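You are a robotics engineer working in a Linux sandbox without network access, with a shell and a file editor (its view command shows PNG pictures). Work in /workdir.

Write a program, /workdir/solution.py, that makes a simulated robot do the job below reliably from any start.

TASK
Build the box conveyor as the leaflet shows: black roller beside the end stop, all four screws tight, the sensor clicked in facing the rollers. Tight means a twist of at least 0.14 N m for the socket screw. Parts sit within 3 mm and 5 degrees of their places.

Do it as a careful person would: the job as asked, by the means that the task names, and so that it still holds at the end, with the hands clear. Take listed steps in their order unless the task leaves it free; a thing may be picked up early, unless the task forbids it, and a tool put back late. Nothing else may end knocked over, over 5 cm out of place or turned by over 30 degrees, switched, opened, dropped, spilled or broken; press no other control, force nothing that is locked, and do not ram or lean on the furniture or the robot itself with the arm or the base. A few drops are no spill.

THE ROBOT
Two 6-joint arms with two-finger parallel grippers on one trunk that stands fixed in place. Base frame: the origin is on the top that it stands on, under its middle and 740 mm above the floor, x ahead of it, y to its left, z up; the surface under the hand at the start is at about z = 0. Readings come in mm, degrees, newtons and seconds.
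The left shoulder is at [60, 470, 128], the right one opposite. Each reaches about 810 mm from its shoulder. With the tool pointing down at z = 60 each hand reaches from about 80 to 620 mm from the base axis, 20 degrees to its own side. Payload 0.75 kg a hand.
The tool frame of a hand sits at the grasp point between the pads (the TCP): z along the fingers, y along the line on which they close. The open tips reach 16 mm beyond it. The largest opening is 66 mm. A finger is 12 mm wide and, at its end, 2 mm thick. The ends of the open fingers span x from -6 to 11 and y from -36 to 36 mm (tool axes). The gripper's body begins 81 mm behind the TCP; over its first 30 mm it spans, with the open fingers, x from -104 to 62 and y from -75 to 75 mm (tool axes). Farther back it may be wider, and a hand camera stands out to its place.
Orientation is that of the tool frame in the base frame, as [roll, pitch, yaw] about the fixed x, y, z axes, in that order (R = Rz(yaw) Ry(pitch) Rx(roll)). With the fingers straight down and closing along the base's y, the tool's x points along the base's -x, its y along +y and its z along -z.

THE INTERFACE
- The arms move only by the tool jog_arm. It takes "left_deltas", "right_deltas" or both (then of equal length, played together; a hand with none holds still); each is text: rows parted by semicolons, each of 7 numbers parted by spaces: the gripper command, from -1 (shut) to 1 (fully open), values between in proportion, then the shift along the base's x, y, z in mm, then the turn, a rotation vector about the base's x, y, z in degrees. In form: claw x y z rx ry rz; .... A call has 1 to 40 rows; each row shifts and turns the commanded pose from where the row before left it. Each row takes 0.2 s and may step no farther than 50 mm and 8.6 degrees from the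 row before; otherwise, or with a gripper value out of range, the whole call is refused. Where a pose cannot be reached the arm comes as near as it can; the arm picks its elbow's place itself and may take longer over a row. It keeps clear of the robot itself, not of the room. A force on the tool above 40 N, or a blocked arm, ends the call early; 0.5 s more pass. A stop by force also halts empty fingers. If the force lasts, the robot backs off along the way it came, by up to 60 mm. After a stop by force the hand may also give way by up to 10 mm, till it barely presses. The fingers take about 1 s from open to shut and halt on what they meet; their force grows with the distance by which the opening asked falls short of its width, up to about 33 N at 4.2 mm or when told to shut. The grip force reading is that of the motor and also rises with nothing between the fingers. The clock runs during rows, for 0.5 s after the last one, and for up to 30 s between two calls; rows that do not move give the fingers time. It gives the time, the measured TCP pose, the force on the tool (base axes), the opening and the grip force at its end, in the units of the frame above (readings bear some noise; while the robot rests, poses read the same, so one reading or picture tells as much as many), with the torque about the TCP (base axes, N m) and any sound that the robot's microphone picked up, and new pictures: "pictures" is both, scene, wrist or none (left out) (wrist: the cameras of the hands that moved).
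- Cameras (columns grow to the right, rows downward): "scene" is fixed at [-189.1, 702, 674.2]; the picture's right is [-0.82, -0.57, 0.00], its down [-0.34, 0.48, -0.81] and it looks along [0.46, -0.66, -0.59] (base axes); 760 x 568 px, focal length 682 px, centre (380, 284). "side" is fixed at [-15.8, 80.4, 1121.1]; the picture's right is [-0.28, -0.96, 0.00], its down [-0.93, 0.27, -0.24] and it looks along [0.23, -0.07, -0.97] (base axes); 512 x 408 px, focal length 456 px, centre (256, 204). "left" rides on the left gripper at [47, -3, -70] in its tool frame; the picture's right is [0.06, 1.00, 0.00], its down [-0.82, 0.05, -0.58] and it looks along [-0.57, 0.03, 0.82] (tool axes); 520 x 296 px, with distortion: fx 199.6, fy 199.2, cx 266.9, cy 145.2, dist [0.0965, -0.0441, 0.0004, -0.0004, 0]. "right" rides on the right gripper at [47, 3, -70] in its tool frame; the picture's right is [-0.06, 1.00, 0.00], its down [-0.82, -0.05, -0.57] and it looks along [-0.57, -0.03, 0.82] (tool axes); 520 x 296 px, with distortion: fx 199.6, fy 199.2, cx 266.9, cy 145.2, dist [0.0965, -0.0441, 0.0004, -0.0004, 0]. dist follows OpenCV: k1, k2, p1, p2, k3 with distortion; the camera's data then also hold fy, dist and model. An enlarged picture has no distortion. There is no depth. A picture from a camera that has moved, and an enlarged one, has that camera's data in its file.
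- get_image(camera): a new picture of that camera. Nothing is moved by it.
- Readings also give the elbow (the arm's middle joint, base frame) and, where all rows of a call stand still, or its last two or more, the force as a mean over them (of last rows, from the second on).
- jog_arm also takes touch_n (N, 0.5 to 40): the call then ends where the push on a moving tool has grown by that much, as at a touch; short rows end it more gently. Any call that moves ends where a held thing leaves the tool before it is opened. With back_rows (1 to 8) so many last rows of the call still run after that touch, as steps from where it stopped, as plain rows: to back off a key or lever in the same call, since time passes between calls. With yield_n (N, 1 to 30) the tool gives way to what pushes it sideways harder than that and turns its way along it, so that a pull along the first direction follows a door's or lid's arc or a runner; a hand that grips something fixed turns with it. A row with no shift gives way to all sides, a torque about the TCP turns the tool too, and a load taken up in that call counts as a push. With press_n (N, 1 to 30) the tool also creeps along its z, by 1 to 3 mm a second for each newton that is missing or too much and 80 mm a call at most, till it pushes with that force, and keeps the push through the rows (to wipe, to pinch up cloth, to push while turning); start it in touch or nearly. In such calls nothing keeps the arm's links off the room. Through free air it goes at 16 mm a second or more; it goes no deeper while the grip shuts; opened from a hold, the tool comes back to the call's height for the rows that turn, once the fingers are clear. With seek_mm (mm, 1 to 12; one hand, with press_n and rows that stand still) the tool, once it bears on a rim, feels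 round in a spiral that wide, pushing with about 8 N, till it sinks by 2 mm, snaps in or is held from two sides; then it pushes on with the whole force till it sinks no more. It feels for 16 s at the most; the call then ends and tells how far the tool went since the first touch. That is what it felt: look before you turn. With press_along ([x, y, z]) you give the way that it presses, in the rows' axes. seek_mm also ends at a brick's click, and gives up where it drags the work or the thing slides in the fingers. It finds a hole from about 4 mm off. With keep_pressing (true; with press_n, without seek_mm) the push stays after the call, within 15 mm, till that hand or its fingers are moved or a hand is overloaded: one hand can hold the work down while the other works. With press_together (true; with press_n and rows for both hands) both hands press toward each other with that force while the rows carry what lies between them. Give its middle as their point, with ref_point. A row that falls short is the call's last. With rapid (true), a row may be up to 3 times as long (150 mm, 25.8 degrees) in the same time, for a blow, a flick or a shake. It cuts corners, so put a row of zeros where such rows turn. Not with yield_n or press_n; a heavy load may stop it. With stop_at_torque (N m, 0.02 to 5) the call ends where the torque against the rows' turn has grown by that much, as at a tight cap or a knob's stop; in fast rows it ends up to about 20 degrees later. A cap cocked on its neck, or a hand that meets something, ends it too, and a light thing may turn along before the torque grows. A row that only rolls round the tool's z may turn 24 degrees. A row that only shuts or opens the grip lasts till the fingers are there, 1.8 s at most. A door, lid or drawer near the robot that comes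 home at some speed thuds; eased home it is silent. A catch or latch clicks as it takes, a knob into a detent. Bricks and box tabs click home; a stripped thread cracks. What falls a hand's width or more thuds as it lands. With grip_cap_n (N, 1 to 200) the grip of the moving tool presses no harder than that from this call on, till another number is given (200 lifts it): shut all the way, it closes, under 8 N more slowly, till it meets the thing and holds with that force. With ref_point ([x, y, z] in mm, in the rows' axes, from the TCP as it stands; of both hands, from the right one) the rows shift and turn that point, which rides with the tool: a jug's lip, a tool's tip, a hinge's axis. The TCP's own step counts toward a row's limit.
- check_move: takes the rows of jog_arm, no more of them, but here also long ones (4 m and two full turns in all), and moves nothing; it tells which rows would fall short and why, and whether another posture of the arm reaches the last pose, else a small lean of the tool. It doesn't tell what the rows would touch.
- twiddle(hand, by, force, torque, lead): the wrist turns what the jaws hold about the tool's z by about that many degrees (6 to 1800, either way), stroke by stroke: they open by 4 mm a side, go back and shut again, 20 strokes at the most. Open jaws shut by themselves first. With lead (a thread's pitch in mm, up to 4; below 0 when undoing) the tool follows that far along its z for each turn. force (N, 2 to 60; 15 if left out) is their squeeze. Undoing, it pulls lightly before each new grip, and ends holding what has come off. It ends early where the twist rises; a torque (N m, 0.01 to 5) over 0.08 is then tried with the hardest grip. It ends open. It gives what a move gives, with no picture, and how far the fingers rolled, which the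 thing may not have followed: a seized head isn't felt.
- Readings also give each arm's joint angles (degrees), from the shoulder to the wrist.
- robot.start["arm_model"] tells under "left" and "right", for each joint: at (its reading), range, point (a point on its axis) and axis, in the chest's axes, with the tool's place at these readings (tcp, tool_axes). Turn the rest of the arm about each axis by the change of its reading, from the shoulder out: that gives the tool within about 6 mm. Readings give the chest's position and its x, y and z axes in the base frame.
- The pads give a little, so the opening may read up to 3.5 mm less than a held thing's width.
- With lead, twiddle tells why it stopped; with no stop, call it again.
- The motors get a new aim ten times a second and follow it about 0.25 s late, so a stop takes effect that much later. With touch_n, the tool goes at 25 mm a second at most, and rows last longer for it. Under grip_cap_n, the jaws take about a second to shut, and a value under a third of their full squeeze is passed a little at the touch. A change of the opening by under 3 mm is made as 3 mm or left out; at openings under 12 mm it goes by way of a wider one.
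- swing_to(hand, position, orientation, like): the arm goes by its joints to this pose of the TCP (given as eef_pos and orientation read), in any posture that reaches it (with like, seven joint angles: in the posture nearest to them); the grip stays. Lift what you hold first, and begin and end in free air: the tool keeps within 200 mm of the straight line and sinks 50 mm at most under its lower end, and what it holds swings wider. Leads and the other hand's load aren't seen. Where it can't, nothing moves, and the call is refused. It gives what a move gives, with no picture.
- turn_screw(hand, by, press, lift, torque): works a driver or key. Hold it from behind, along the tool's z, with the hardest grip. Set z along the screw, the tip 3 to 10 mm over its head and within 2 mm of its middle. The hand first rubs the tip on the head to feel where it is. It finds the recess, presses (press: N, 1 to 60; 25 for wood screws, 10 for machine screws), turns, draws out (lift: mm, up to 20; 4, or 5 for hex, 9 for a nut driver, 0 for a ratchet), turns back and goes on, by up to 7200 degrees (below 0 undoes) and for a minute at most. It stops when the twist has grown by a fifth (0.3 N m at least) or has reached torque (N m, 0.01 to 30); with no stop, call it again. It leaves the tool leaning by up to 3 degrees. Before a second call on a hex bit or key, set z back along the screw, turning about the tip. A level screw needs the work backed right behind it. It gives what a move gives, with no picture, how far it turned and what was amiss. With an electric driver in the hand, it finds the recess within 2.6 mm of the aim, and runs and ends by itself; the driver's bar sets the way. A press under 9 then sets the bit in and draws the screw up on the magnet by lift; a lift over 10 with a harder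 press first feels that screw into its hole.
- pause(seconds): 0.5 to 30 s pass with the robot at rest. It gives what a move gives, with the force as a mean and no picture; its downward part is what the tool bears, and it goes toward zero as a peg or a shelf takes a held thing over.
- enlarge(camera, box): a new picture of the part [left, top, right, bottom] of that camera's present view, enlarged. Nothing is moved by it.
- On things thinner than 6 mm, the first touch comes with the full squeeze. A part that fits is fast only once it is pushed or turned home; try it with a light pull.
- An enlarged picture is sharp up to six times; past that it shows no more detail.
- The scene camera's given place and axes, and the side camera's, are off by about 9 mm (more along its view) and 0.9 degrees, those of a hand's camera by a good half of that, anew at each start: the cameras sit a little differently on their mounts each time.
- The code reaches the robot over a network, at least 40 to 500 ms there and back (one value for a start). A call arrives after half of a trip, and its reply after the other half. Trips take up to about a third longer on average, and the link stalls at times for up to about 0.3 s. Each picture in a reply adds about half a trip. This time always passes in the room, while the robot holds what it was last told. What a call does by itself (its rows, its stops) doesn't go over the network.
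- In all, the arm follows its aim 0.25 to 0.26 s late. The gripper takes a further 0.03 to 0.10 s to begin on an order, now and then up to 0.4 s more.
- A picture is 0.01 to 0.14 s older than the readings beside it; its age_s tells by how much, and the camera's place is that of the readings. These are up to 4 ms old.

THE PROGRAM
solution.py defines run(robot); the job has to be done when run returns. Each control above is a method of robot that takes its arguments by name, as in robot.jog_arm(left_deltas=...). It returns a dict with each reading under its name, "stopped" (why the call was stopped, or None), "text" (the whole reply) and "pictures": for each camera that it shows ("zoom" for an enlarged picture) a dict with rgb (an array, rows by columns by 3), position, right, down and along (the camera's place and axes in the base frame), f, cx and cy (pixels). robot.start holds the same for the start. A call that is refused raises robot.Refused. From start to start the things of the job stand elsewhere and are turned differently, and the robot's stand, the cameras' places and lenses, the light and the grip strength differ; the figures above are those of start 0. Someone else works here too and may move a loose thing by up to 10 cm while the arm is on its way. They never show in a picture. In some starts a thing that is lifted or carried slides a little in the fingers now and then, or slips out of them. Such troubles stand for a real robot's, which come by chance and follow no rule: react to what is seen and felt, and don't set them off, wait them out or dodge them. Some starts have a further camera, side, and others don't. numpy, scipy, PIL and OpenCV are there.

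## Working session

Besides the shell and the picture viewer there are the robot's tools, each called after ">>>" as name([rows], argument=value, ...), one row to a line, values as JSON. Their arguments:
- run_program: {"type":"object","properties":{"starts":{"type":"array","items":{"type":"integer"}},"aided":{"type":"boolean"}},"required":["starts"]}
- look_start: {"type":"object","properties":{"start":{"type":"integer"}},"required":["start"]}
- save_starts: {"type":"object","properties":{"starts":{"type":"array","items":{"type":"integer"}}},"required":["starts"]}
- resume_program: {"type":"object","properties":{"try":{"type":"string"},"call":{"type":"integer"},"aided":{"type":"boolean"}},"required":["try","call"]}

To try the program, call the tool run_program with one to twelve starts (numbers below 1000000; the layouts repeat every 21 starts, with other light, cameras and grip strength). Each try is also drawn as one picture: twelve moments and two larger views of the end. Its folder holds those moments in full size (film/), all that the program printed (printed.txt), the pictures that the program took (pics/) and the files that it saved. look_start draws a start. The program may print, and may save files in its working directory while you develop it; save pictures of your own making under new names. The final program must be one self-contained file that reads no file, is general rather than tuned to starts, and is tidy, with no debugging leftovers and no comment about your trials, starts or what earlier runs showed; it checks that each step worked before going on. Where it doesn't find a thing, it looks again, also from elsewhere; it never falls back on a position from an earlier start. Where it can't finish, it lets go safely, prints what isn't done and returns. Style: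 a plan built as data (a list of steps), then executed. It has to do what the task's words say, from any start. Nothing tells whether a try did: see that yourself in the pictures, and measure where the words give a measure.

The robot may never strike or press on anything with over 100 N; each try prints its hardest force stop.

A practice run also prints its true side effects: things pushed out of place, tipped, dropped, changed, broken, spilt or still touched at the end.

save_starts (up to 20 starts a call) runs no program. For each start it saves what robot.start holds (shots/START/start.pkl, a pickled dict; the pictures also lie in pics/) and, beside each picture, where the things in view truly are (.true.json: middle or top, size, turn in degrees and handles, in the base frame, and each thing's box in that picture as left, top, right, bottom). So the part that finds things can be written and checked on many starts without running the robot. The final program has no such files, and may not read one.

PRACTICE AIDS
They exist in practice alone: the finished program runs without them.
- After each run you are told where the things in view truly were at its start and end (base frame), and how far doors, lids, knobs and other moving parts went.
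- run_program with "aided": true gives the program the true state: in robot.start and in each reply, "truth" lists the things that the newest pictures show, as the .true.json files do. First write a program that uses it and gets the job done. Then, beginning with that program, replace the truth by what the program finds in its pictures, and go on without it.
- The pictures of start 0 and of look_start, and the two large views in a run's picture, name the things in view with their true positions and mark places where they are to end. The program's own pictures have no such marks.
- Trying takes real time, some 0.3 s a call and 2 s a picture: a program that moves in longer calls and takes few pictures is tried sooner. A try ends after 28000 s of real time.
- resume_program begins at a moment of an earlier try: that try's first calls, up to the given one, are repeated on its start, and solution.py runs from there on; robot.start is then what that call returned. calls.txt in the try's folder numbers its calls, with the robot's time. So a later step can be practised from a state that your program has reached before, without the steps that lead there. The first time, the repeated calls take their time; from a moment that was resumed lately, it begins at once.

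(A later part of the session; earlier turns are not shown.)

```bash
cd /workdir; cat src/h_arm.py src/j_plan.py src/d_links.py
```

```text
# ---------------------------------------------------------------- moving an arm

NO_MOVE = np.array([0.03, 0.04, 0.06, 0.1, 0.1, 0.12])
WIDEST = 66.0


class Trouble(Exception):
    """A move or a check went wrong; the step is to be tried anew."""


class Drive:
    """Keeps track of the commanded pose, and learns by how much a command must lead each joint against friction and sag."""

    FRICTION, UNDER_LOAD, SAG = (0.16, 0.35, 0.3, 0.15, 0.27, 0.2), (0, 0.87, 0.3, 0, 0, 0), (0, -1.45, -0.6, 0, -0.8, 0)
    NEARBY = 0.17

    def __init__(self, links, q):
        self.links, self.x = links, np.r_[self.FRICTION, self.UNDER_LOAD, self.SAG, np.zeros(6)]
        self.cover = spread(*np.repeat((0.06, 0.08, 0.2, self.NEARBY, 0), 6))
        self.restart(q)

    def restart(self, q):
        """The robot has set the commanded pose by itself, somewhere near these joint angles."""
        self.aim = self.links.chain(q + self.lead(q, np.zeros(6)))[1]
        self.cover[24:] = self.cover[:, 24:] = 0
        self.cover[24:, 24:] = spread(4, 4, 8, 0.8, 0.8, 0.4)

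    def terms(self, q, signs):
        levers = self.links.levers(*self.links.chain(q))[1]
        return np.hstack([np.diag(signs), np.diag(signs * np.abs(levers)), np.diag(levers), np.eye(6)])

    def lead(self, q, signs):
        return self.terms(q, signs) @ self.x

    def travel(self, degrees):
        keep = np.r_[np.ones(18), np.full(6, 0.93 * np.exp(-degrees / 40)), np.ones(6)]
        self.x *= keep[:24]
        self.cover = self.cover * np.outer(keep, keep) + np.diag(1 - keep ** 2) * self.NEARBY ** 2

    def learn(self, q, signs):
        """Takes in where the joints have come to rest after moving freely in these directions."""
        frames, tool = self.links.chain(q)
        axes = self.links.levers(frames, tool)[0]
        J = np.vstack([np.cross(axes, tool[:3, 3] - frames[:, :3, 3]).T * RAD, tool[:3, :3].T @ axes.T])
        H = np.c_[self.terms(q, signs), -np.linalg.pinv(J, 1e-3)][signs != 0]
        miss = (self.links.joints(self.aim) - q - self.lead(q, signs))[signs != 0]
        gain = self.cover @ H.T @ np.linalg.inv(H @ self.cover @ H.T + np.diag(0.08 ** 2 + (miss / 4) ** 2))
        step, self.cover = gain @ miss, self.cover - gain @ H @ self.cover
        self.x, self.aim = self.x + step[:24], shift(*step[24:27]) @ self.aim @ turn(*step[27:])


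class Arm:
    """One arm. Goals are true poses of the tool."""

    def __init__(self, robot, side, belief):
        self.robot, self.side, self.sign = robot, side, 1 if side == "left" else -1
        self.links = Links(robot.start["arm_model"][side], np.array(robot.start["chest position"]))
        self.calibration = Calibration(self.links, belief)
        self.take(robot.start)
        self.eye = Eye(self.calibration, inv(self.reading) @ camera_pose(robot.start["pictures"][side]))
        self.drive, self.opening = Drive(self.links, self.q), WIDEST
        self.part = self.hold = self.taken = self.spot = None
        self.misses = 0

    def take(self, reply):
        axes = Rotation.from_euler("xyz", reply[self.side + "_orientation"], degrees=True).as_matrix()
        self.reading = pose(reply[self.side + "_eef_pos"], axes)
        self.q, self.gap = self.links.joints(self.reading), reply[self.side + "_finger_gap"]
        return reply

    @property
    def tool(self):
        return self.calibration.true(self.reading)

    def joints_for(self, goal):
        return self.links.joints(self.calibration.reading_for(goal))

    def picture(self, box=(0, 0, 520, 296)):
        return self.robot.enlarge(camera=self.side, box=[int(v) for v in box])["pictures"]["zoom"]

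    def jog(self, steps, **options):
        claw = 2 * self.opening / WIDEST - 1
        rows = ";".join(" ".join(f"{v:.4f}" for v in (claw, *step)) for step in steps)
        return self.take(self.robot.jog_arm(**{self.side + "_deltas": rows}, pictures="none", **options))

    def play(self, steps, aim):
        reply, self.drive.aim = self.jog(steps), aim
        if reply["stopped"]:
            self.drive.restart(self.q)
            raise Trouble(f"the {self.side} arm was stopped: {reply['stopped']}")
        return reply

    def command(self, path, pace):
        """Plays commanded joint angles, cut into rows of at most pace mm."""
        rows = [self.links.joints(self.drive.aim)]
        for q in path:
            way = gap_to(*self.links.tools(np.array([rows[-1], q])))
            turning = max(np.linalg.norm(way[3:]), np.abs(q - rows[-1]).max())
            rows += list(np.linspace(rows[-1], q, 1 + int(np.ceil(max(np.linalg.norm(way[:3]) / pace, turning / 6.5, 1))))[1:])
        poses = [self.drive.aim] + list(self.links.tools(np.array(rows[1:])))
        for first in range(0, len(poses) - 1, 40):
            reply = self.play([gap_to(a, b) for a, b in zip(poses[first:], poses[first + 1:first + 41])], poses[:first + 41][-1])
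        return reply

    def follow(self, joints, pace=28.0, free=True):
        """Moves the joints through waypoints; a tool that is not free pushes by what it falls short."""
        drive, before, path = self.drive, self.q, []
        drive.travel(np.abs(joints[-1] - before).max())
        lead = self.links.joints(drive.aim) - before
        for q in joints:
            signs = np.sign(q - before) * (np.abs(q - before) > NO_MOVE)
            q = np.where(signs != 0, q, before)
            low, high = drive.lead(q, -np.ones(6)), drive.lead(q, np.ones(6))
            new = np.where(signs > 0, high, np.where(signs < 0, low, np.clip(lead, low, high)))
            if np.abs(new - lead).max() > 0.5:
                path.append(before + lead + 0.8 * (new - lead))
            path.append(q + new)
            before, lead = q, new
        reply = self.command(path, pace)
        if free and signs.any():
            drive.learn(self.q, signs)
        return reply

    def slide(self, goal, pace=14.0, free=True):
        """Moves the tool in a straight line."""
        start = self.tool
        way = gap_to(start, goal)
        count = int(np.linalg.norm(way[:3]) / pace) + 1
        return self.follow([self.joints_for(moved(start, way * k / count)) for k in range(1, count + 1)], free=free)

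    def settle(self, goal, tolerance=0.6, tries=5):
        """Corrects the tool's pose till it is near enough, and tells how far off it stays."""
        for left in range(tries, -1, -1):
            miss = gap_to(self.tool, goal)
            off = max(np.linalg.norm(miss[:3]), np.linalg.norm(miss[3:]))
            if off < tolerance or not left:
                return off
            self.slide(goal)

    def roll(self, degrees, pace=20.0):
        """Turns the tool about its own axis, and tells the twist that it then exerts."""
        count = int(np.ceil(abs(degrees) / pace))
        reply = self.play([np.r_[0, 0, 0, self.drive.aim[:3, 2] * degrees / count]] * count, self.drive.aim @ turn(z=degrees))
        return -self.reading[:3, 2] @ reply[self.side + "_wrist_torque"]

    def open(self, opening):
        self.opening = float(np.clip(opening, 0, WIDEST))
        self.jog(np.zeros((1, 6)))

    def load(self):
        """The pose of the part in the hand."""
        return self.tool @ inv(self.hold.T)
# ---------------------------------------------------------------- grasps and routes

BACK_OFF = 45.0
TABLE = Shape().box((-500, 1000), (-1000, 1000), (-50, -1.5)).solids


def down(yaw, pitch=0.0):
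    """The tool pointing down; a positive pitch lifts the side of its camera."""
    return turn(z=yaw) @ turn(y=180 + pitch)


class Hold:
    """A way to hold a part: the tool's pose in the part's axes, the width gripped, and the opening on the way there."""

    def __init__(self, T, width, opening, cost):
        self.T, self.width, self.opening, self.cost = T, width, opening, cost


def allow(kind, T, depth, width, cost=0.0):
    """Adds holds that bring a point of the pads, so far from the fingers' ends, to the origin of T."""
    for spare, tight in ((15, 0.0), (8, 2.0)):
        kind.holds.append(Hold(T @ shift(-2.0, 0, depth - 16), width, width + spare, cost + tight))


def list_holds():
    pitches = (-36, -24, -12, 0, 12, 24, 36)
    for kind in ROLLERS:
        kind.turns = [turn(x=roll) @ turn(z=yaw) for roll in range(0, 360, 10) for yaw in (0, 180)]
        for x, pitch in product((-26, -16, -6, 8, 22), pitches):
            hold = shift(x) @ down(0, pitch)
            unseen = apply(inv(hold), (-62, 0, 0))[0] - 42
            allow(kind, hold, 7, 2 * kind.radius, (x / 22) ** 2 + np.clip(unseen, 0, 4))
    for kind in (RAIL, END_STOP):
        kind.turns = [np.eye(4), turn(z=180)]
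        kind.skews = [turn(x=roll) @ T for roll in (-17, -10, 10, 17) for T in kind.turns]
    for x, z, pitch in product((0, -8, 8, -18, 18, -30, 30), (-2, 0, 2), pitches):
        allow(RAIL, shift(x, 0, z + 5.5 * abs(np.sin(pitch * RAD))) @ down(0, pitch), 0, 26, (x / 5) ** 2 + z + 2)
    for x, z, pitch in product((0, -12, 12, -28, 28), (6, 10), pitches):
        allow(END_STOP, shift(x, 0, z) @ down(0, pitch), 6, 20, (x / 8) ** 2 + z / 4)
    for z, yaw, pitch in product((0, 6, 12), (90, -90), range(-120, 121, 10)):
        allow(SENSOR, shift(0, 1, z) @ down(yaw, pitch), 6, 24)
    SCREW.turns = [turn(z=yaw) for yaw in range(0, 360, 10)]
    for depth, pitch in product((3, 5), (-110, -95, -81, -65, -48, -40, -32, -20, 0, 20, 32, 40, 48, 65, 81, 95, 110)):
        allow(SCREW, shift(z=10) @ down(0, pitch), depth, 13, (5 - depth) / 2 + (pitch > 0) * 2)
    for lean, yaw, depth in product((81, 90), (0, 180), (2.5, 4)):
        allow(SCREW, turn(x=-lean) @ down(yaw), depth, 27.5, 3)


def strain(arm, tools):
    """How near the joints come to their limits at these poses; infinite beyond them."""
    q = arm.links.joints(tools) - arm.calibration.offsets()
    margin = np.minimum(q - JOINT_RANGES[:, 0], JOINT_RANGES[:, 1] - q)
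    return np.where(margin.min(-1) < 0, np.inf, 3 * (np.clip(1 - margin / 18, 0, 1) ** 2).sum(-1))


def room_for(arm, tools, opening, solids, extra=np.zeros((0, 4)), far=20.0):
    """How far the hand (with extra balls) and the forearm stay from the solids at each of these poses."""
    balls = np.vstack([hand_balls(opening), extra])
    centres = balls[:, :3] @ np.swapaxes(tools[:, :3, :3], 1, 2) + tools[:, None, :3, 3]
    elbows, wrists = arm.links.elbows(arm.links.joints(tools)), tools[:, :3, 3] - arm.links.hand * tools[:, :3, 2]
    forearm = np.stack([elbows + share * (wrists - elbows) for share in (0, 0.3, 0.6, 0.8)], 1)
    radii, fingers = balls[:, 3] + 3 * (balls[:, 3] > 0), balls[:, 3] == 0
    groups = ((centres[:, fingers], 0.0), (centres[:, ~fingers], radii[~fingers]), (forearm, 40.0))
    return np.min([clearances(points, radius, solids, far).min(1) for points, radius in groups], 0)


def leaning(tools):
    """A cost for how far the tool leans, and for how far its fingers stand at different heights."""
    tilt, slant = np.degrees(np.arccos(np.clip(-tools[..., 2, 2], -1, 1))), np.degrees(np.arcsin(np.abs(tools[..., 2, 1]).clip(0, 1)))
    return np.where((tilt < 53) & (slant < 32), (tilt / 30) ** 2 + (slant / 12) ** 2, np.inf)


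def rate(arm, kind, holds, T, solids, given=0.0, most=900, picking=False):
    """For each hold of a part at T: the cost (added to the given one) of its best turn, and that turn."""
    turns = np.array(kind.turns + kind.skews * picking)
    tools = (T @ turns)[None] @ np.array([hold.T for hold in holds])[:, None]
    cost = leaning(tools) + np.reshape(given, (-1, 1))
    cost[:, len(kind.turns):] += 6
    chosen = np.nonzero(np.isfinite(cost))
    ways = np.array([tools[chosen], tools[chosen] @ shift(z=-BACK_OFF / 2), tools[chosen] @ shift(z=-BACK_OFF),
                     raised(tools[chosen], BACK_OFF / 2), raised(tools[chosen], BACK_OFF)])
    estimate = cost[chosen] + strain(arm, ways[::2]).max(0)
    best = np.argsort(estimate)[:min(most, np.isfinite(estimate).sum())]
    openings, final = np.array([holds[h].opening for h in chosen[0][best]]), np.full(cost.shape, np.inf)
    for opening in set(openings):
        each = best[openings == opening]
        poses = ways[:, each].reshape(-1, 4, 4)
        room = room_for(arm, poses, opening, solids, far=8.0).reshape(5, -1).min(0)
        room = np.minimum(room, 2 * room_for(arm, ways[0, each], opening, TABLE))
        final[chosen[0][each], chosen[1][each]] = np.where(room > 0.8, estimate[each] + 14 / np.clip(room, 0.8, 8) - 1.75, np.inf)
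    return final.min(1), turns[final.argmin(1)]


class Move:
    """A pick: which arm takes which thing how, and where it lays it down if it cannot bring it to its goal."""

    def __init__(self, cost=np.inf, arm=None, thing=None, hold=None, turn=None, spot=None):
        self.cost, self.arm, self.thing, self.hold, self.turn, self.spot = cost, arm, thing, hold, turn, spot

    def tool(self):
        return self.thing.T @ self.turn @ self.hold.T


class Planner:
    def __init__(self, world, arms):
        self.world, self.arms, self.chance = world, arms, np.random.default_rng(1)

    def burden(self, thing):
        """A cost for taking a thing that other parts lean on, or that the fingers have missed before."""
        lifted = np.array([apply(raised(thing.T, dz), thing.kind.spine) for dz in (12, 24)])
        others = [s for other in self.world.things if other is not thing and other.kind in PARTS for s in other.solids()]
        return 25.0 * (clearances(lifted, 0.4 * thing.kind.radius, others).min(initial=1) < 0) + 3 * thing.misses

    def finals(self, kind, goal, solids):
        """For each arm, the cost of each hold at the goal; one that would merely set the part upright counts as a long detour."""
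        base = np.array([hold.cost for hold in kind.holds])
        detour = base + 50 + 3 * leaning(goal @ np.array([hold.T for hold in kind.holds]))
        return {arm: np.minimum(rate(arm, kind, kind.holds, goal, solids, base)[0], detour) for arm in self.arms}

    def first_move(self, things, goal, aside=False):
        """The best way to bring one of these things to the goal, or to a spot from which it can get there."""
        kind, best, sources = things[0].kind, Move(), []
        base, finals = np.array([hold.cost for hold in kind.holds]), self.finals(kind, goal, self.world.solids(things))
        for thing, arm in product(things, self.arms):
            costs, turns = rate(arm, kind, kind.holds, thing.T, self.world.solids([thing]), base + self.burden(thing), picking=True)
            sources.append((costs, arm, thing, turns))
            total = costs + np.where(finals[arm] - base < 50, finals[arm] - base, np.inf)
            if total.min() < best.cost and not aside:
                best = Move(total.min(), arm, thing, kind.holds[total.argmin()], turns[total.argmin()])
        costs, arm, thing, turns = min(sources, key=lambda source: source[0].min())
        if best.cost > costs.min() + 18 and np.isfinite(costs.min()):
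            cost, h, spot = self.relay(arm, kind, kind.holds, costs, finals, self.world.solids([thing]))
            if cost + 12 < best.cost:
                best = Move(cost, arm, thing, kind.holds[h], turns[h], spot)
        if best.arm is None:
            raise Trouble(f"no hand can get hold of the {kind.name}")
        return best

    def free_spots(self, kind, rests, solids):
        bare = self.world.bare
        green = cv2.erode((closed(bare.values.astype(np.float32), 2) > 0.6).astype(np.uint8), disc((kind.radius + 8) / bare.cell))
        spots = np.array([shift(x, y) @ turn(z=yaw) @ rests[k % len(rests)] for k, (x, y, yaw) in
                          enumerate(self.chance.uniform((90, -430, 0), (480, 430, 360), (4000, 3)))])
        spines = kind.spine @ np.swapaxes(spots[:, :3, :3], 1, 2) + spots[:, None, :3, 3]
        column, row = np.moveaxis(np.clip(bare.cells(spines), 0, np.array(green.shape[::-1]) - 1), -1, 0)
        room = clearances(spines, kind.radius, solids, 40.0).min(1)
        keep = (room > 14) & green[row, column].all(1)
        return zip(spots[keep], room[keep])

    def relay(self, arm, kind, holds, costs, finals, solids, rests=None):
        """The best free spot at which this arm can lay a part down so that an arm can take it on to its goal."""
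        best, tried = (np.inf, 0, None), 0
        for spot, room in self.free_spots(kind, rests or kind.rests[:1 if kind is SCREW else 2], solids):
            first = rate(arm, kind, holds, spot, solids, costs, 10)[0] + (40 - room) / 8
            if first.min() < best[0]:
                second = min(rate(other, kind, kind.holds, spot, solids, finals[other], 10)[0].min() for other in self.arms)
                best, tried = min(best, (first.min() + min(second, 100), first.argmin(), spot), key=lambda b: b[0]), tried + 1
            if tried > (400 if best[0] > 50 else 150):
                break
        return best

    def route(self, arm, goal):
        """Joint angles of the lowest path to the goal that keeps the arm and its load clear."""
        start, solids, options = arm.tool, self.world.solids() + TABLE, []
        load = np.c_[apply(inv(arm.hold.T), arm.part.spine), np.full(len(arm.part.spine), arm.part.radius)] if arm.part else np.zeros((0, 4))
        for height, share in product((0, 120, 165, 215, 270), (0, 0.5, 1)):
            ups = [arm.links.drawn_in(raised(T, max(height - T[2, 3], 0)), 0) if height > T[2, 3] else T for T in (start, goal)]
            poses = [start, ups[0]] + [arm.links.drawn_in(T, share) for T in ups if share] + [ups[1], goal]
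            q = arm.links.joints(np.array(poses))
            tools = arm.links.tools(np.vstack([np.linspace(a, b, 2 + int(np.abs(b - a).max() / 2.5)) for a, b in zip(q, q[1:])]))
            room = room_for(arm, tools, arm.gap, solids, load, 30.0)
            need = np.minimum(*(room[k] + 0.3 * np.linalg.norm(tools[:, :3, 3] - tools[k, :3, 3], axis=1) for k in (0, -1))).clip(None, 22)
            beyond = np.maximum(JOINT_RANGES[:, 0] - q[1:-1], q[1:-1] - JOINT_RANGES[:, 1]).max()
            options.append(((room - need).min() - max(beyond - 5, 0), poses))
            if options[-1][0] > -1:
                break
        return [arm.joints_for(T) for T in max(options, key=lambda option: option[0])[1][1:]]


list_holds()
# ---------------------------------------------------------------- the links of an arm

JOINT_AXES = np.array([Z, Y, Y, Z, Y, Z])
JOINT_RANGES = np.array([(-165, 165), (-60, 77), (30, 160), (-125, 125), (14, 120), (-168, 168)], float)


class Links:
    """Kinematics in these joints: swing, lean from upright, elbow bend, forearm roll, wrist bend, tool roll."""

    def __init__(self, model, chest):
        points = np.array(model["point"], float) + chest
        self.shoulder = points[1]
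        self.upper, self.fore = np.linalg.norm(points[3] - points[1]), np.linalg.norm(points[5] - points[3])
        self.hand = np.linalg.norm(model["tcp"] + chest - points[5])

    def chain(self, q):
        """The pose of every joint (it turns about its axis in JOINT_AXES), and of the tool."""
        offsets = [self.shoulder, 0, self.upper * Z, self.fore * Z, 0, 0]
        T, frames = np.eye(4), []
        for offset, axis, angle in zip(offsets, JOINT_AXES, q):
            T = T @ pose(offset, rot(axis * angle))
            frames.append(T)
        return np.array(frames), T @ shift(z=self.hand)

    def levers(self, frames, tool):
        """The axes of the joints, and the lever of a weight at the tool about each of them, in half metres."""
        axes = np.einsum("jab,jb->ja", frames[:, :3, :3], JOINT_AXES)
        return axes, (np.cross(tool[:3, 3] - frames[:, :3, 3], -Z) * axes).sum(1) / 500

    def elbows(self, q):
        return self.shoulder + self.upper * Rotation.from_euler("ZY", q[:, :2], degrees=True).apply(Z)

    def tools(self, q):
        """The tool's poses for many sets of joint angles."""
        forearm = Rotation.from_euler("ZY", np.c_[q[:, 0], q[:, 1] + q[:, 2]], degrees=True)
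        T = np.tile(np.eye(4), (len(q), 1, 1))
        T[:, :3, :3] = (forearm * Rotation.from_euler("ZYZ", q[:, 3:], degrees=True)).as_matrix()
        T[:, :3, 3] = self.elbows(q) + self.fore * forearm.apply(Z) + self.hand * T[:, :3, 2]
        return T

    def joints(self, T):
        """Joint angles for one tool pose or many; the elbow is straight where a pose is too far."""
        x, y, z = np.moveaxis(T[..., :3, 3] - self.hand * T[..., :3, 2] - self.shoulder, -1, 0)
        swing, span = np.arctan2(y, x), np.sqrt(x * x + y * y + z * z)
        bend = np.arccos(np.clip((span ** 2 - self.upper ** 2 - self.fore ** 2) / (2 * self.upper * self.fore), -1, 1))
        lean = np.arctan2(np.hypot(x, y), z) - np.arctan2(self.fore * np.sin(bend), self.upper + self.fore * np.cos(bend))
        c, s, cp, sp = np.cos(swing), np.sin(swing), np.cos(lean + bend), np.sin(lean + bend)
        forearm = np.stack([np.stack(row, -1) for row in ((c * cp, s * cp, -sp), (-s, c, 0 * c), (c * sp, s * sp, cp))], -2)
        W = forearm @ T[..., :3, :3]
        wrist = [np.arctan2(W[..., 1, 2], W[..., 0, 2]), np.arccos(np.clip(W[..., 2, 2], -1, 1)), np.arctan2(W[..., 2, 1], -W[..., 2, 0])]
        return np.degrees(np.stack([swing, lean, bend] + wrist, -1))

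    def drawn_in(self, T, share):
        """The pose at the same height, within reach, and by that share nearer to an easy distance from the shoulder."""
        wrist = T[:3, 3] - self.hand * T[:3, 2] - self.shoulder
        out = np.hypot(*wrist[:2])
        wanted = min(out + share * (330 - out), np.sqrt(max(575 ** 2 - wrist[2] ** 2, 200 ** 2)))
        return shift(*wrist[:2] * (wanted / out - 1)) @ T


def hand_balls(gap):
    """Balls (centre and radius, tool axes) that stand for the gripper; on the fingers they are mere points."""
    balls = [(x, 0, z, r) for x, z, r in ((50, -78, 12), (50, -96, 17), (28, -94, 18), (-45, -108, 27), (-75, -110, 28),
                                          (-100, -114, 30), (0, -135, 46), (0, -175, 46), (0, -215, 46))]
    balls += [(-8, y, -96, 25) for y in (-42, -21, 0, 21, 42)]
    for side in (1, -1):
        balls += [(x, side * (gap / 2 + y), z, 0) for x in (-27, -13, 1, 15, 29) for y in (3.5, 25) for z in (-46, -62, -78)]
        balls += [(-5, side * (gap / 2 + 26), -95, 19)]
        for up in (0, 2.5, 5, 8, 12, 16, 21, 26, 32, 39, 47):
            balls += [(x, side * (gap / 2 + y), 16 - up, 0) for x in np.linspace(-3.2 - 0.285 * up, 8 + 0.225 * up, 3)
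                      for y in (0.065 * up, 2 + 0.36 * up)]
    return np.array(balls, float)
```

```bash
cd /workdir; cat src/c_view.py src/e_belief.py src/g_eye.py; cat rec.py body.py nt.sh
```

```text
# ---------------------------------------------------------------- pictures


def disc(radius):
    return cv2.getStructuringElement(cv2.MORPH_ELLIPSE, (2 * int(radius) + 1,) * 2)


def camera_pose(picture):
    axes = np.c_[picture["right"], picture["down"], picture["along"]]
    return pose(picture["position"], Rotation.from_matrix(axes).as_matrix())


class View:
    """A picture without distortion, and the pose of its camera."""

    def __init__(self, picture, T=None, gains=1.0):
        self.rgb = (picture["rgb"] * gains).astype(np.float32)
        self.f = float(picture["f"])
        self.centre = np.array([picture["cx"], picture["cy"]], float) - 0.5
        self.size = np.array(self.rgb.shape[1::-1])
        self.T = camera_pose(picture) if T is None else T
        self.blind = np.zeros(self.rgb.shape[:2], bool)
        self.layers = {}

    def project(self, points):
        p = apply(inv(self.T), points)
        return self.centre + self.f * p[..., :2] / np.maximum(p[..., 2:], 1.0)

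    def rays(self, pixels):
        flat = (np.asarray(pixels, float) - self.centre) / self.f
        return np.concatenate([flat, np.ones(flat.shape[:-1] + (1,))], -1) @ self.T[:3, :3].T

    def on_level(self, pixels, z):
        rays = self.rays(pixels)
        return self.T[:3, 3] + rays * ((z - self.T[2, 3]) / np.minimum(rays[..., 2:], -1e-3))

    def shows(self, pixels, margin=0, covered=False):
        inside = ((pixels >= margin) & (pixels <= self.size - 1 - margin)).all(-1)
        column, row = np.moveaxis(np.clip(np.round(pixels), 0, self.size - 1).astype(int), -1, 0)
        return inside & ~(self.blind | covered)[row, column]

    def silhouette(self, solids, grow=0):
        mask = np.zeros(self.blind.shape, np.uint8)
        back = inv(self.T)
        for _, corners in solids:
            depth = apply(back, corners)[:, 2]
            ahead, behind = corners[depth > 8], corners[depth <= 8]
            part = (depth[depth > 8, None] - 8) / (depth[depth > 8, None] - depth[depth <= 8])
            cut = ahead[:, None] + part[..., None] * (behind - ahead[:, None])
            if len(ahead):
                pixels = np.round(self.project(np.vstack([ahead, cut.reshape(-1, 3)])) * 4).astype(np.int32)
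                cv2.fillConvexPoly(mask, cv2.convexHull(pixels), 1, shift=2)
        return cv2.dilate(mask, disc(grow)) > 0

    def layer(self, name):
        if name not in self.layers:
            self.layers[name] = LAYERS[name](self).astype(np.float32)
        return self.layers[name]

    def sample(self, name, pixels):
        p = pixels.astype(np.float32)
        return cv2.remap(self.layer(name), p[..., 0], p[..., 1], cv2.INTER_LINEAR, borderMode=cv2.BORDER_REPLICATE)


def plain_layer(view):
    """Brightness and two colour differences, scaled so that a clear edge is a step of about one."""
    r, g, b = np.moveaxis(np.sqrt(cv2.GaussianBlur(view.rgb, (0, 0), 0.6) + 8), -1, 0)
    return np.dstack([(r + g + b) / 3, 1.2 * (r - g), 0.9 * (b - (r + g) / 2)]) / 1.5


def dark_layer(view):
    return -np.sqrt(np.minimum(cv2.GaussianBlur(view.rgb.mean(2), (0, 0), 0.7), 100) + 4) / 1.1


def hues_layer(view):
    return cv2.cvtColor(cv2.GaussianBlur(view.rgb, (0, 0), 0.8) + 6, cv2.COLOR_RGB2HSV)


def ramp(values, low, high):
    return np.clip((values - low) / (high - low), 0, 1)


def tint(hue, width, paleness):
    """A layer that is 1 where the picture has this hue."""
    def layer(view):
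        h, s, _ = np.moveaxis(view.layer("hues"), -1, 0)
        return ramp(np.abs(wrap(h - hue)), 1.3 * width, 0.7 * width) * ramp(s, 0.7 * paleness, 1.3 * paleness)
    return layer


def grey_layer(view):
    _, s, v = np.moveaxis(view.layer("hues"), -1, 0)
    return ramp(s, 0.3, 0.16) * (1 - view.layer("table")) * ramp(v, 45, 65)


def black_layer(view):
    v = view.layer("hues")[..., 2]
    return np.maximum(ramp(v, 45, 30), ramp(v, 100, 75) * (1 - view.layer("table")) * (1 - view.layer("wood")) * (1 - view.layer("blue")))


def closed(values, radius):
    return cv2.morphologyEx(values, cv2.MORPH_CLOSE, np.ones((2 * int(radius) + 1,) * 2, np.uint8))


def speck_layer(view):
    """What is nearly black, a glint on that, or a small gap in wood."""
    v, dull = view.layer("hues")[..., 2], 1 - view.layer("table")
    wood, black = view.layer("wood") * ramp(v, 60, 90), ramp(v, 68, 34)
    gaps = np.maximum(closed(wood, view.f / 20) - wood, closed(black, view.f / 60))
    return np.maximum(black, gaps * dull * ramp(v, 190, 150))


LAYERS = {"plain": plain_layer, "dark": dark_layer, "hues": hues_layer, "grey": grey_layer, "black": black_layer, "speck": speck_layer,
          "table": tint(145, 45, 0.11), "blue": tint(220, 25, 0.3), "yellow": tint(47, 9, 0.5), "wood": tint(30, 14, 0.3),
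          "orange": tint(18, 7, 0.5), "red": tint(0, 9, 0.5)}
TABLE_COLOUR = np.array([89.0, 115.0, 99.0])


def white_balance(pictures):
    """Gains that give the table top its proper green."""
    rgb = np.vstack([cv2.blur(p["rgb"], (3, 3)).reshape(-1, 3) for p in pictures]).astype(float)
    r, g, b = rgb.T
    green = (g > 1.12 * r + 3) & (g > 0.98 * b) & (g > 35)
    return TABLE_COLOUR / np.median(rgb[green], 0) if green.sum() > 500 else np.ones(3)


class Marks:
    """The steps in a picture that lie across the edges of a shape, near where these are expected."""

    def __init__(self, view, shape, T, reach, blockers, layer, spacing=4.0):
        self.view = view
        points, steps, weights, outward = shape.outline(view, T, spacing)
        world = apply(T, points)
        pixels = view.project(world)
        keep = view.shows(pixels, 3) & (apply(inv(view.T), world)[:, 2] > 15)
        keep[keep] = ~hidden(view.T[:3, 3], world[keep], shape.placed(T) + list(blockers))
        self.points, world, pixels = points[keep], world[keep], pixels[keep]
        along = view.project(world + steps[keep] @ T[:3, :3].T) - pixels
        self.weights = weights[keep] * np.minimum(np.linalg.norm(along, axis=1) / spacing, 1.0)
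        along = unit(along)
        self.normals = np.c_[along[:, 1], -along[:, 0]]
        side = ((view.project(world + 0.1 * outward[keep] @ T[:3, :3].T) - pixels) * self.normals).sum(1)
        self.normals[side < 0] *= -1
        self.pixels, self.rim = pixels, np.abs(side) > 1e-9
        self.offsets = self.strengths = np.zeros((len(pixels), 1))
        if len(pixels):
            self.search(along, reach, layer)

    def search(self, along, reach, layer):
        steps = np.arange(-reach - 2, reach + 3)
        line = self.pixels[:, None] + steps[:, None] * self.normals[:, None]
        values = sum(self.view.sample(layer, line + k * along[:, None]) for k in (-1.3, 0, 1.3)) / 3
        slope = values[:, :-2] - values[:, 2:]
        if slope.ndim == 3:
            slope = np.linalg.norm(slope, axis=2)
        else:
            slope = np.where(self.rim[:, None], np.maximum(slope, 0), np.abs(slope))
        left, middle, right = slope[:, :-2], slope[:, 1:-1], slope[:, 2:]
        peak = (middle > left) & (middle >= right) & self.view.shows(line[:, 2:-2], 1)
        offsets = steps[2:-2] + 0.5 * (left - right) / np.minimum(left - 2 * middle + right, -1e-6) * peak
        strengths = peak * middle ** 2 / (middle ** 2 + 0.4 ** 2)
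        best = np.argsort(-strengths, axis=1)[:, :5]
        self.offsets, self.strengths = np.take_along_axis(offsets, best, 1), np.take_along_axis(strengths, best, 1)

    def misses(self, T):
        """How far each step lies from its edge, and how that edge moves with the pose and with a swelling of the outline."""
        C = inv(self.view.T) @ T
        p = apply(C, self.points)
        z = np.maximum(p[:, 2:], 1.0)
        pixels = self.view.centre + self.view.f * p[:, :2] / z
        pull = (np.c_[self.normals, -(self.normals * p[:, :2]).sum(1) / z[:, 0]] * self.view.f / z) @ C[:3, :3]
        now = ((pixels - self.pixels) * self.normals).sum(1)
        swell = self.rim * self.view.f / z[:, 0]
        return self.offsets - now[:, None], np.c_[pull, np.cross(self.points, pull) * RAD, swell, swell * np.clip(self.points[:, 0] / 50, -1, 1)]


class Fit:
    """The pose of a shape that agrees best with the edges in some pictures and with a guess."""

    def __init__(self, shape, views, guess, cover, blockers=(), layer="plain", widths=(6, 3, 1.5, 0.9), start=None):
        self.T, self.support, self.count = guess if start is None else start, 0.0, 0.0
        prior = np.linalg.inv(cover)
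        self.information = np.zeros((6, 6))
        for width in widths:
            marks = [Marks(v, shape, self.T, int(3 * width + 2), blockers, layer) for v in views]
            self.marks = [m for m in marks if len(m.points)]
            for _ in range(6):
                self.information, pull, self.support, self.count = self.equations(width, shape.fuzz * max(width, 1))
                step = np.linalg.solve(self.information + prior, pull - prior @ untwist(inv(guess) @ self.T))
                self.T = self.T @ twist(step)
                if np.abs(step).max() < 0.01:
                    break
        self.surprise = untwist(inv(guess) @ self.T) @ prior @ untwist(inv(guess) @ self.T)
        self.share, self.score = self.support / max(self.count, 1e-6), self.support - 0.55 * self.count

    def equations(self, width, fuzz):
        information, pull, support, count = np.zeros((6, 6)), np.zeros(6), 0.0, 0.0
        for marks in self.marks:
            miss, J = marks.misses(self.T)
            belief = marks.strengths * np.exp(-0.5 * (miss / width) ** 2)
            total = belief.sum(1)
            weight = marks.weights * total / (total + 0.12)
            mean = (belief * miss).sum(1) / (total + 1e-9)
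            trust = weight / (0.8 + 0.6 * width ** 2)
            A, b = J.T @ (J * trust[:, None]), J.T @ (trust * mean)
            swelling = A[:6, 6:] @ np.linalg.inv(A[6:, 6:] + np.eye(2) / fuzz ** 2)
            information += A[:6, :6] - swelling @ A[6:, :6]
            pull += b[:6] - swelling @ b[6:]
            support += weight.sum()
            count += marks.weights.sum()
        return information, pull, support, count
# ---------------------------------------------------------------- what the readings miss


class Belief:
    """One Kalman filter for the errors of both arms and for the poses of all things."""

    def __init__(self):
        self.members, self.cover = [], np.zeros((0, 0))

    def slots(self, member):
        first = sum(m.size for m in self.members[:self.members.index(member)])
        return slice(first, first + member.size)

    def add(self, member, cover):
        self.drop(member)
        self.members.append(member)
        self.cover = block_diag(self.cover, cover)

    def drop(self, member):
        if member in self.members:
            self.cover = np.delete(np.delete(self.cover, self.slots(member), 0), self.slots(member), 1)
            self.members.remove(member)

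    def fade(self, member, keep, noise):
        at = self.slots(member)
        self.cover[at] *= keep[:, None]
        self.cover[:, at] *= keep
        self.cover[at, at] += noise

    def learn(self, H, information, pull):
        """Takes in a measurement of H times the errors, given in information form."""
        soften = np.linalg.inv(4 * np.eye(6) + information @ spread(0.08, 0.08, 0.08, 0.03, 0.03, 0.03))
        information, pull, across = soften @ information, soften @ pull, self.cover @ H.T
        gain = across @ np.linalg.inv(np.eye(6) + information @ H @ across)
        for member in self.members:
            member.adjust(gain[self.slots(member)] @ pull)
        self.cover -= gain @ information @ across.T
        self.cover = (self.cover + self.cover.T) / 2


class Calibration:
    """The errors of one arm: a step at each joint, sag, and a part that holds only near the present pose."""

    NEARBY = np.array([0.4, 0.4, 0.4, 0.12, 0.12, 0.12])
    size = 46

    def __init__(self, links, belief):
        self.links, self.belief = links, belief
        sigmas = [np.r_[1.5, 1.5, 1.5, 0.5 + 1.8 * axis] for axis in JOINT_AXES]
        belief.add(self, spread(*np.ravel(sigmas), 1, 1, 1, 1, *self.NEARBY))
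        self.x, self.last = np.zeros(self.size), np.eye(4)

    def adjust(self, step):
        self.x += step

    def model(self, reading):
        """The true pose of the tool, and how it depends on the errors (in the tool's axes)."""
        frames, tool = self.links.chain(self.links.joints(reading))
        levers = self.links.levers(frames, tool)[1]
        sag = np.r_[0, self.x[36:40] * levers[1:5], 0]
        T, before, bent = np.eye(4), np.eye(4), []
        for j, frame in enumerate(frames):
            T = T @ inv(before) @ frame @ turn(*JOINT_AXES[j] * sag[j]) @ twist(self.x[6 * j:6 * j + 6])
            before = frame
            bent.append(T)
        T = T @ inv(before) @ reading @ twist(self.x[40:])
        steps = [adjoint(inv(T) @ frame) for frame in bent]
        return T, np.hstack(steps + [steps[j][:, 3:] @ JOINT_AXES[j][:, None] * levers[j] for j in range(1, 5)] + [np.eye(6)])

    def true(self, reading):
        return self.model(reading)[0]

    def reading_for(self, goal):
        reading = goal
        for _ in range(5):
            reading = reading @ inv(self.true(reading)) @ goal
        return reading

    def offsets(self):
        """About how much each joint's true angle exceeds its reading."""
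        return (self.x[:36].reshape(6, 6)[:, 3:] * JOINT_AXES).sum(1)

    def travel(self, reading):
        """Forgets the part that holds only near by, as far as the tool has moved on."""
        way = gap_to(self.last, reading)
        keep = np.exp(-np.linalg.norm(way[:3]) / 200 - np.linalg.norm(way[3:]) / 50)
        self.x[40:] *= keep
        self.belief.fade(self, np.r_[np.ones(40), np.full(6, keep)], spread(*np.zeros(40), *self.NEARBY) * (1 - keep ** 2))
        self.last = reading
# ---------------------------------------------------------------- a hand's camera


class Eye:
    """Turns a hand camera's pictures into views whose poses are corrected for the errors of arm and mount."""

    def __init__(self, calibration, mount):
        self.calibration = calibration
        self.nominal = self.mount = mount
        self.gains = np.ones(3)

    def tune(self, pictures, gap):
        """Finds the colour cast, and the camera's true place from where the open fingers appear."""
        self.gains = white_balance(pictures)
        views = [View(p, self.nominal, self.gains) for p in pictures]
        A = adjoint(self.nominal)
        cover = A @ spread(4, 4, 4, 0.35, 0.35, 0.35) @ A.T
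        wide = [v for v in views if v.f < 300]
        for view in wide:
            view.blind[200:] = True
        starts = [self.nominal @ shift(x, y) @ inv(self.nominal) for x, y in ((0, 0), (6, 0), (-6, 0), (0, 6), (0, -6))]
        fits = [Fit(finger_shape(gap), wide, T, 2 * cover, layer="dark", widths=(12, 6, 3, 1.5)) for T in starts]
        fit = Fit(finger_shape(gap), views, np.eye(4), cover, layer="dark", widths=(3, 2, 1.2), start=max(fits, key=lambda f: f.support).T)
        self.mount = inv(fit.T) @ self.nominal
        return fit.share

    def view(self, picture, gap):
        view = View(picture, self.mount, self.gains)
        view.blind = view.silhouette(finger_shape(gap).placed(np.eye(4)), 1.5 + view.f / 150)
        view.eye, view.reading = self, camera_pose(picture) @ inv(self.nominal)
        return self.correct(view)

    def correct(self, view):
        view.tool = self.calibration.true(view.reading)
        view.T = view.tool @ self.mount
        return view


class Chart:
    """A colour layer of several views, laid out on a level plane; what the solids hide counts as not seen."""

    def __init__(self, views, layer, z, cell, solids=(), box=(20, 680, -720, 720)):
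        xs, ys = np.arange(box[0], box[1], cell), np.arange(box[2], box[3], cell)
        self.cell = cell
        self.points = np.stack(np.meshgrid(xs, ys, [z], indexing="ij"), -1)[:, :, 0].astype(float)
        above = [(None, np.maximum(corners, (-np.inf, -np.inf, z))) for _, corners in solids if corners[:, 2].max() > z]
        total, weights = np.zeros(self.points.shape[:2]), np.zeros(self.points.shape[:2])
        for view in views:
            pixels, rays = view.project(self.points), self.points - view.T[:3, 3]
            weight = view.shows(pixels, 1, view.silhouette(above, 2)) * (rays @ view.T[:3, 2] > 20) * (9e4 / (rays ** 2).sum(-1)) ** 2
            total += weight * view.sample(layer, pixels)
            weights += weight
        self.seen = weights > 0.03
        self.values = total / np.maximum(weights, 1e-9) * self.seen

    def largest_patch(self):
        count, labels, stats, _ = cv2.connectedComponentsWithStats(cv2.erode((self.values > 0.5).astype(np.uint8), disc(1)))
        if count < 2:
            raise Trouble("the table or the leaflet is not in sight")
        return self.points[labels == 1 + stats[1:, cv2.CC_STAT_AREA].argmax()]

    def cells(self, points):
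        return np.round((np.asarray(points)[..., 1::-1] - self.points[0, 0, 1::-1]) / self.cell).astype(np.int32)

    def confine(self, outline, solids):
        """Clears the colour outside an outline and under the solids."""
        mask = cv2.fillConvexPoly(np.zeros(self.seen.shape, np.uint8), self.cells(outline), 1)
        for _, corners in solids:
            cv2.fillConvexPoly(mask, cv2.convexHull(self.cells(corners)), 0)
        mask = cv2.erode(mask, disc(8 / self.cell)) > 0
        self.values, self.seen = self.values * mask, self.seen | ~mask
        return self

    def footprint(self, solids, reach):
        size = 2 * reach + 1
        mask = np.zeros((5 * size,) * 2, np.float32)
        for _, corners in solids:
            cv2.fillConvexPoly(mask, cv2.convexHull(np.round(5 * (corners[:, 1::-1] * 0.95 / self.cell + reach) + 2).astype(np.int32)), 1)
        return cv2.resize(mask, (size, size), interpolation=cv2.INTER_AREA)

    def matches(self, kind, rest, least, most):
        """Poses at which the footprint of a kind is most filled with the colour, and most free of it around."""
        border, reach = disc(max(8, kind.length / 20) / self.cell), int((0.7 * kind.length + 12) / self.cell)
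        signed = ((2 * self.values - 1) * self.seen).astype(np.float32)
        best, yaws = np.full(signed.shape, -1.0), np.zeros(signed.shape)
        for yaw in np.arange(0, kind.symmetry, np.clip(900 / kind.length, 3, 15)):
            inside = self.footprint(kind.bulk.placed(turn(z=yaw) @ rest), reach)
            around = cv2.dilate(inside, border) - cv2.dilate(inside, disc(1))
            score = cv2.filter2D(signed, -1, 0.6 * inside / inside.sum() - 0.4 * around / around.sum(), borderType=cv2.BORDER_CONSTANT)
            yaws[score > best] = yaw
            best = np.maximum(best, score)
        found = []
        while len(found) < most and best.max() > least:
            at = np.unravel_index(best.argmax(), best.shape)
            found.append((best[at], shift(*self.points[at][:2]) @ turn(z=yaws[at]) @ rest))
            for point in apply(found[-1][1], kind.spine):
                best[np.linalg.norm(self.points[..., :2] - point[:2], axis=-1) < max(1.3 * kind.radius, 16)] = -1
        return found


# ---- development only
import pickle, time, traceback
def _pack(r):
    r = dict(r)
    if r.get('pictures'):
        r['pictures'] = {c: dict(p, rgb=cv2.imencode('.png', p['rgb'])[1]) for c, p in r['pictures'].items()}
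    return r
class Rec:
    def __init__(s, robot):
        s._r = robot; s.start = robot.start; s.Refused = robot.Refused; s._f = open('log.pkl', 'wb'); s.n = 0; s.t = 0; s.truth = []
        pickle.dump(('start', {}, _pack(robot.start)), s._f)
    def __getattr__(s, name):
        def call(**k):
            s.n += 1
            try: r = getattr(s._r, name)(**k)
            except s.Refused as e:
                pickle.dump((name, k, {'refused': str(e)}), s._f); s._f.flush(); note('REFUSED', name, e); raise
            pickle.dump((name, k, _pack(r)), s._f); s._f.flush(); s.t = r.get('t', s.t); s.truth = r.get('truth') or s.truth
            return r
        return call
_N = []
def note(*a):
    np.set_printoptions(precision=2, suppress=True, linewidth=200)
    if not _N: _N.append(open('notes.txt', 'w'))
    __import__('builtins').print('%d %.0fs' % (REC[0].n, REC[0].t), *['%.2f' % v if isinstance(v, float) else v for v in a], file=_N[0], flush=True)
REC = []
import io, os
RESUME = 'RESUMEPATH'
STOP = STOPAT
def _ids():
    return {k: v for k, v in globals().items() if isinstance(v, Kind) or (isinstance(v, type) and v.__module__ == Kind.__module__)}
def save_state(job, k, name):
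    ids = {id(v): n for n, v in _ids().items()}; ids[id(job.robot)] = 'robot'
    class P(pickle.Pickler):
        def persistent_id(s, o): return ids.get(id(o))
    with open(name, 'wb') as f: P(f).dump((k, job))
def load_state(name, robot):
    ids = dict(_ids(), robot=robot)
    class U(pickle.Unpickler):
        def persistent_load(s, n): return ids[n]
    return U(open(name, 'rb')).load()
CUR = {}
def spy(cls, name, after):
    f = getattr(cls, name)
    def g(self, *a, **k):
        r = f(self, *a, **k); after(self, r, *a, **k); return r
    setattr(cls, name, g)
def fmt(v, d=1): return ' '.join('%.*f' % (d, x) for x in v)
NAMES = {'black roller': 'brake roller', 'rail': 'guide rail', 'screw': 'socket screw', 'sensor': 'box sensor'}
def near(kind, T):
    c = [t['centre'] + [t['tilt']] for t in REC[0].truth if t['name'] == NAMES.get(kind.name, kind.name) and 'centre' in t]
    return min(c, key=lambda p: np.linalg.norm(p[:3] - T[:3, 3])) if c else None
def terr(kind, T):
    p = near(kind, T)
    return fmt(T[:3, 3] - p[:3]) if p else '-'
def where(arm):
    job, step = CUR['job'], CUR['step']
    if arm.part and step.kind is arm.part:
        S = job.world.frame.T @ step.seat; L = arm.load()
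        if np.linalg.norm(L[:3, 3] - S[:3, 3]) < 70:
            e = apply(inv(job.world.frame.T), apply(L, arm.part.spine[[0, -1]])); h = apply(step.seat, arm.part.spine[[0, -1]])
            d = min((e - h, e[::-1] - h), key=np.linalg.norm)
            return 'seat ' + fmt(d.mean(0)) + ' ends ' + fmt((d[1] - d[0]) / 2)
    return 'tool ' + fmt(arm.tool[:3, 3])
def instrument():
    spy(Arm, 'follow', lambda a, r, J, *x, **k: note('   move', a.side[0], where(a), 'miss', fmt(a.reading[:3, 3] - a.links.chain(J[-1])[1][:3, 3]), 'F', fmt(r[a.side + '_ft_force'], 0), r.get('sound') or ''))
    spy(Arm, 'open', lambda a, r, o: note('   open', a.side[0], o, 'gap %.1f' % a.gap))
    spy(Job, 'measure', lambda j, r, a, *f: note('  measure', r, where(a), 'hold', fmt(untwist(inv(a.hold.T))), 'err', terr(a.part, a.load()), CUR['hand'], *CUR['fits'][-1:]))
    spy(World, 'confirm', lambda w, r, v, t, *x: note('  confirm', r, t.kind.name, fmt(t.T[:3, 3]), 'err', terr(t.kind, t.T), 'fits', *CUR['fits'][-1:]))
    spy(Job, 'gauge', lambda j, r, a, k, *x: note('  gauge', k.name, float(r), 'truth', near(k, j.world.frame.T @ x[0]), 'fits', *CUR['fits'][-5:]))
    spy(World, 'search', lambda w, r, v, k, *x: k in PARTS and note('  search', k.name, len(v), [fmt(t.T[:3, 3], 0) for t in w.of(k)]))
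    spy(Planner, 'first_move', lambda p, m, *x, **k: note(' plan', m.arm.side, m.thing.kind.name, fmt(m.thing.T[:3, 3]), 'cost %.0f' % m.cost, 'tilt %.0f' % np.degrees(np.arccos(-m.tool()[2, 2] * .99999)),
        'hold', fmt(untwist(inv(m.hold.T)), 0), 'open', m.hold.opening, 'spot', m.spot is not None and fmt(m.spot[:3, 3], 0)))
    f0 = refine; CUR['fits'] = []
    def refine2(kind, *a, **k):
        f = f0(kind, *a, **k); CUR['fits'] = CUR['fits'][-5:] + ['%s:%.2f/%d/%.1f' % (kind.name[:3], f.share, f.count, f.fill)]; return f
    globals()['refine'] = refine2
    globals()['print'] = lambda *a: note('!!', *a)
#EXTRA
def run(robot):
    robot = Rec(robot); REC.append(robot); instrument(); first = 0
    open('src.py', 'w').write(open(__file__).read())
    if RESUME:
        first, job = load_state(RESUME, robot)
    else: job = Job(robot)
    CUR['job'] = job; out = []
    try:
        for k, step in enumerate(PLAN):
            if k < first: continue
            if k >= STOP: break
            CUR['step'] = step; note('STEP', k, step.name); t0 = robot.t
            if k: save_state(job, k, 'state%02d_%d.pkl' % (k, robot.n))
            ok = job.do(step); out.append('%d%s' % (robot.t - t0, '' if ok else 'FAIL'))
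            if not ok: break
        else: k += 1
        save_state(job, k, 'state%02d_%d_end.pkl' % (k, robot.n))
    except Exception:
        note(traceback.format_exc()); out.append('EXC')
    import builtins; builtins.print(*out)
#!/bin/bash
# nt.sh RUN START STEP [m]
f=$(printf 'runs/%03d_start%d/notes.txt' $1 $2)
awk -v s=$3 '/ STEP /{on=($4==s)} on' $f | { if [ -z "$4" ]; then grep -v '   move\|search\|   open'; else grep -v search; fi; } | cut -c1-${W:-170}
```

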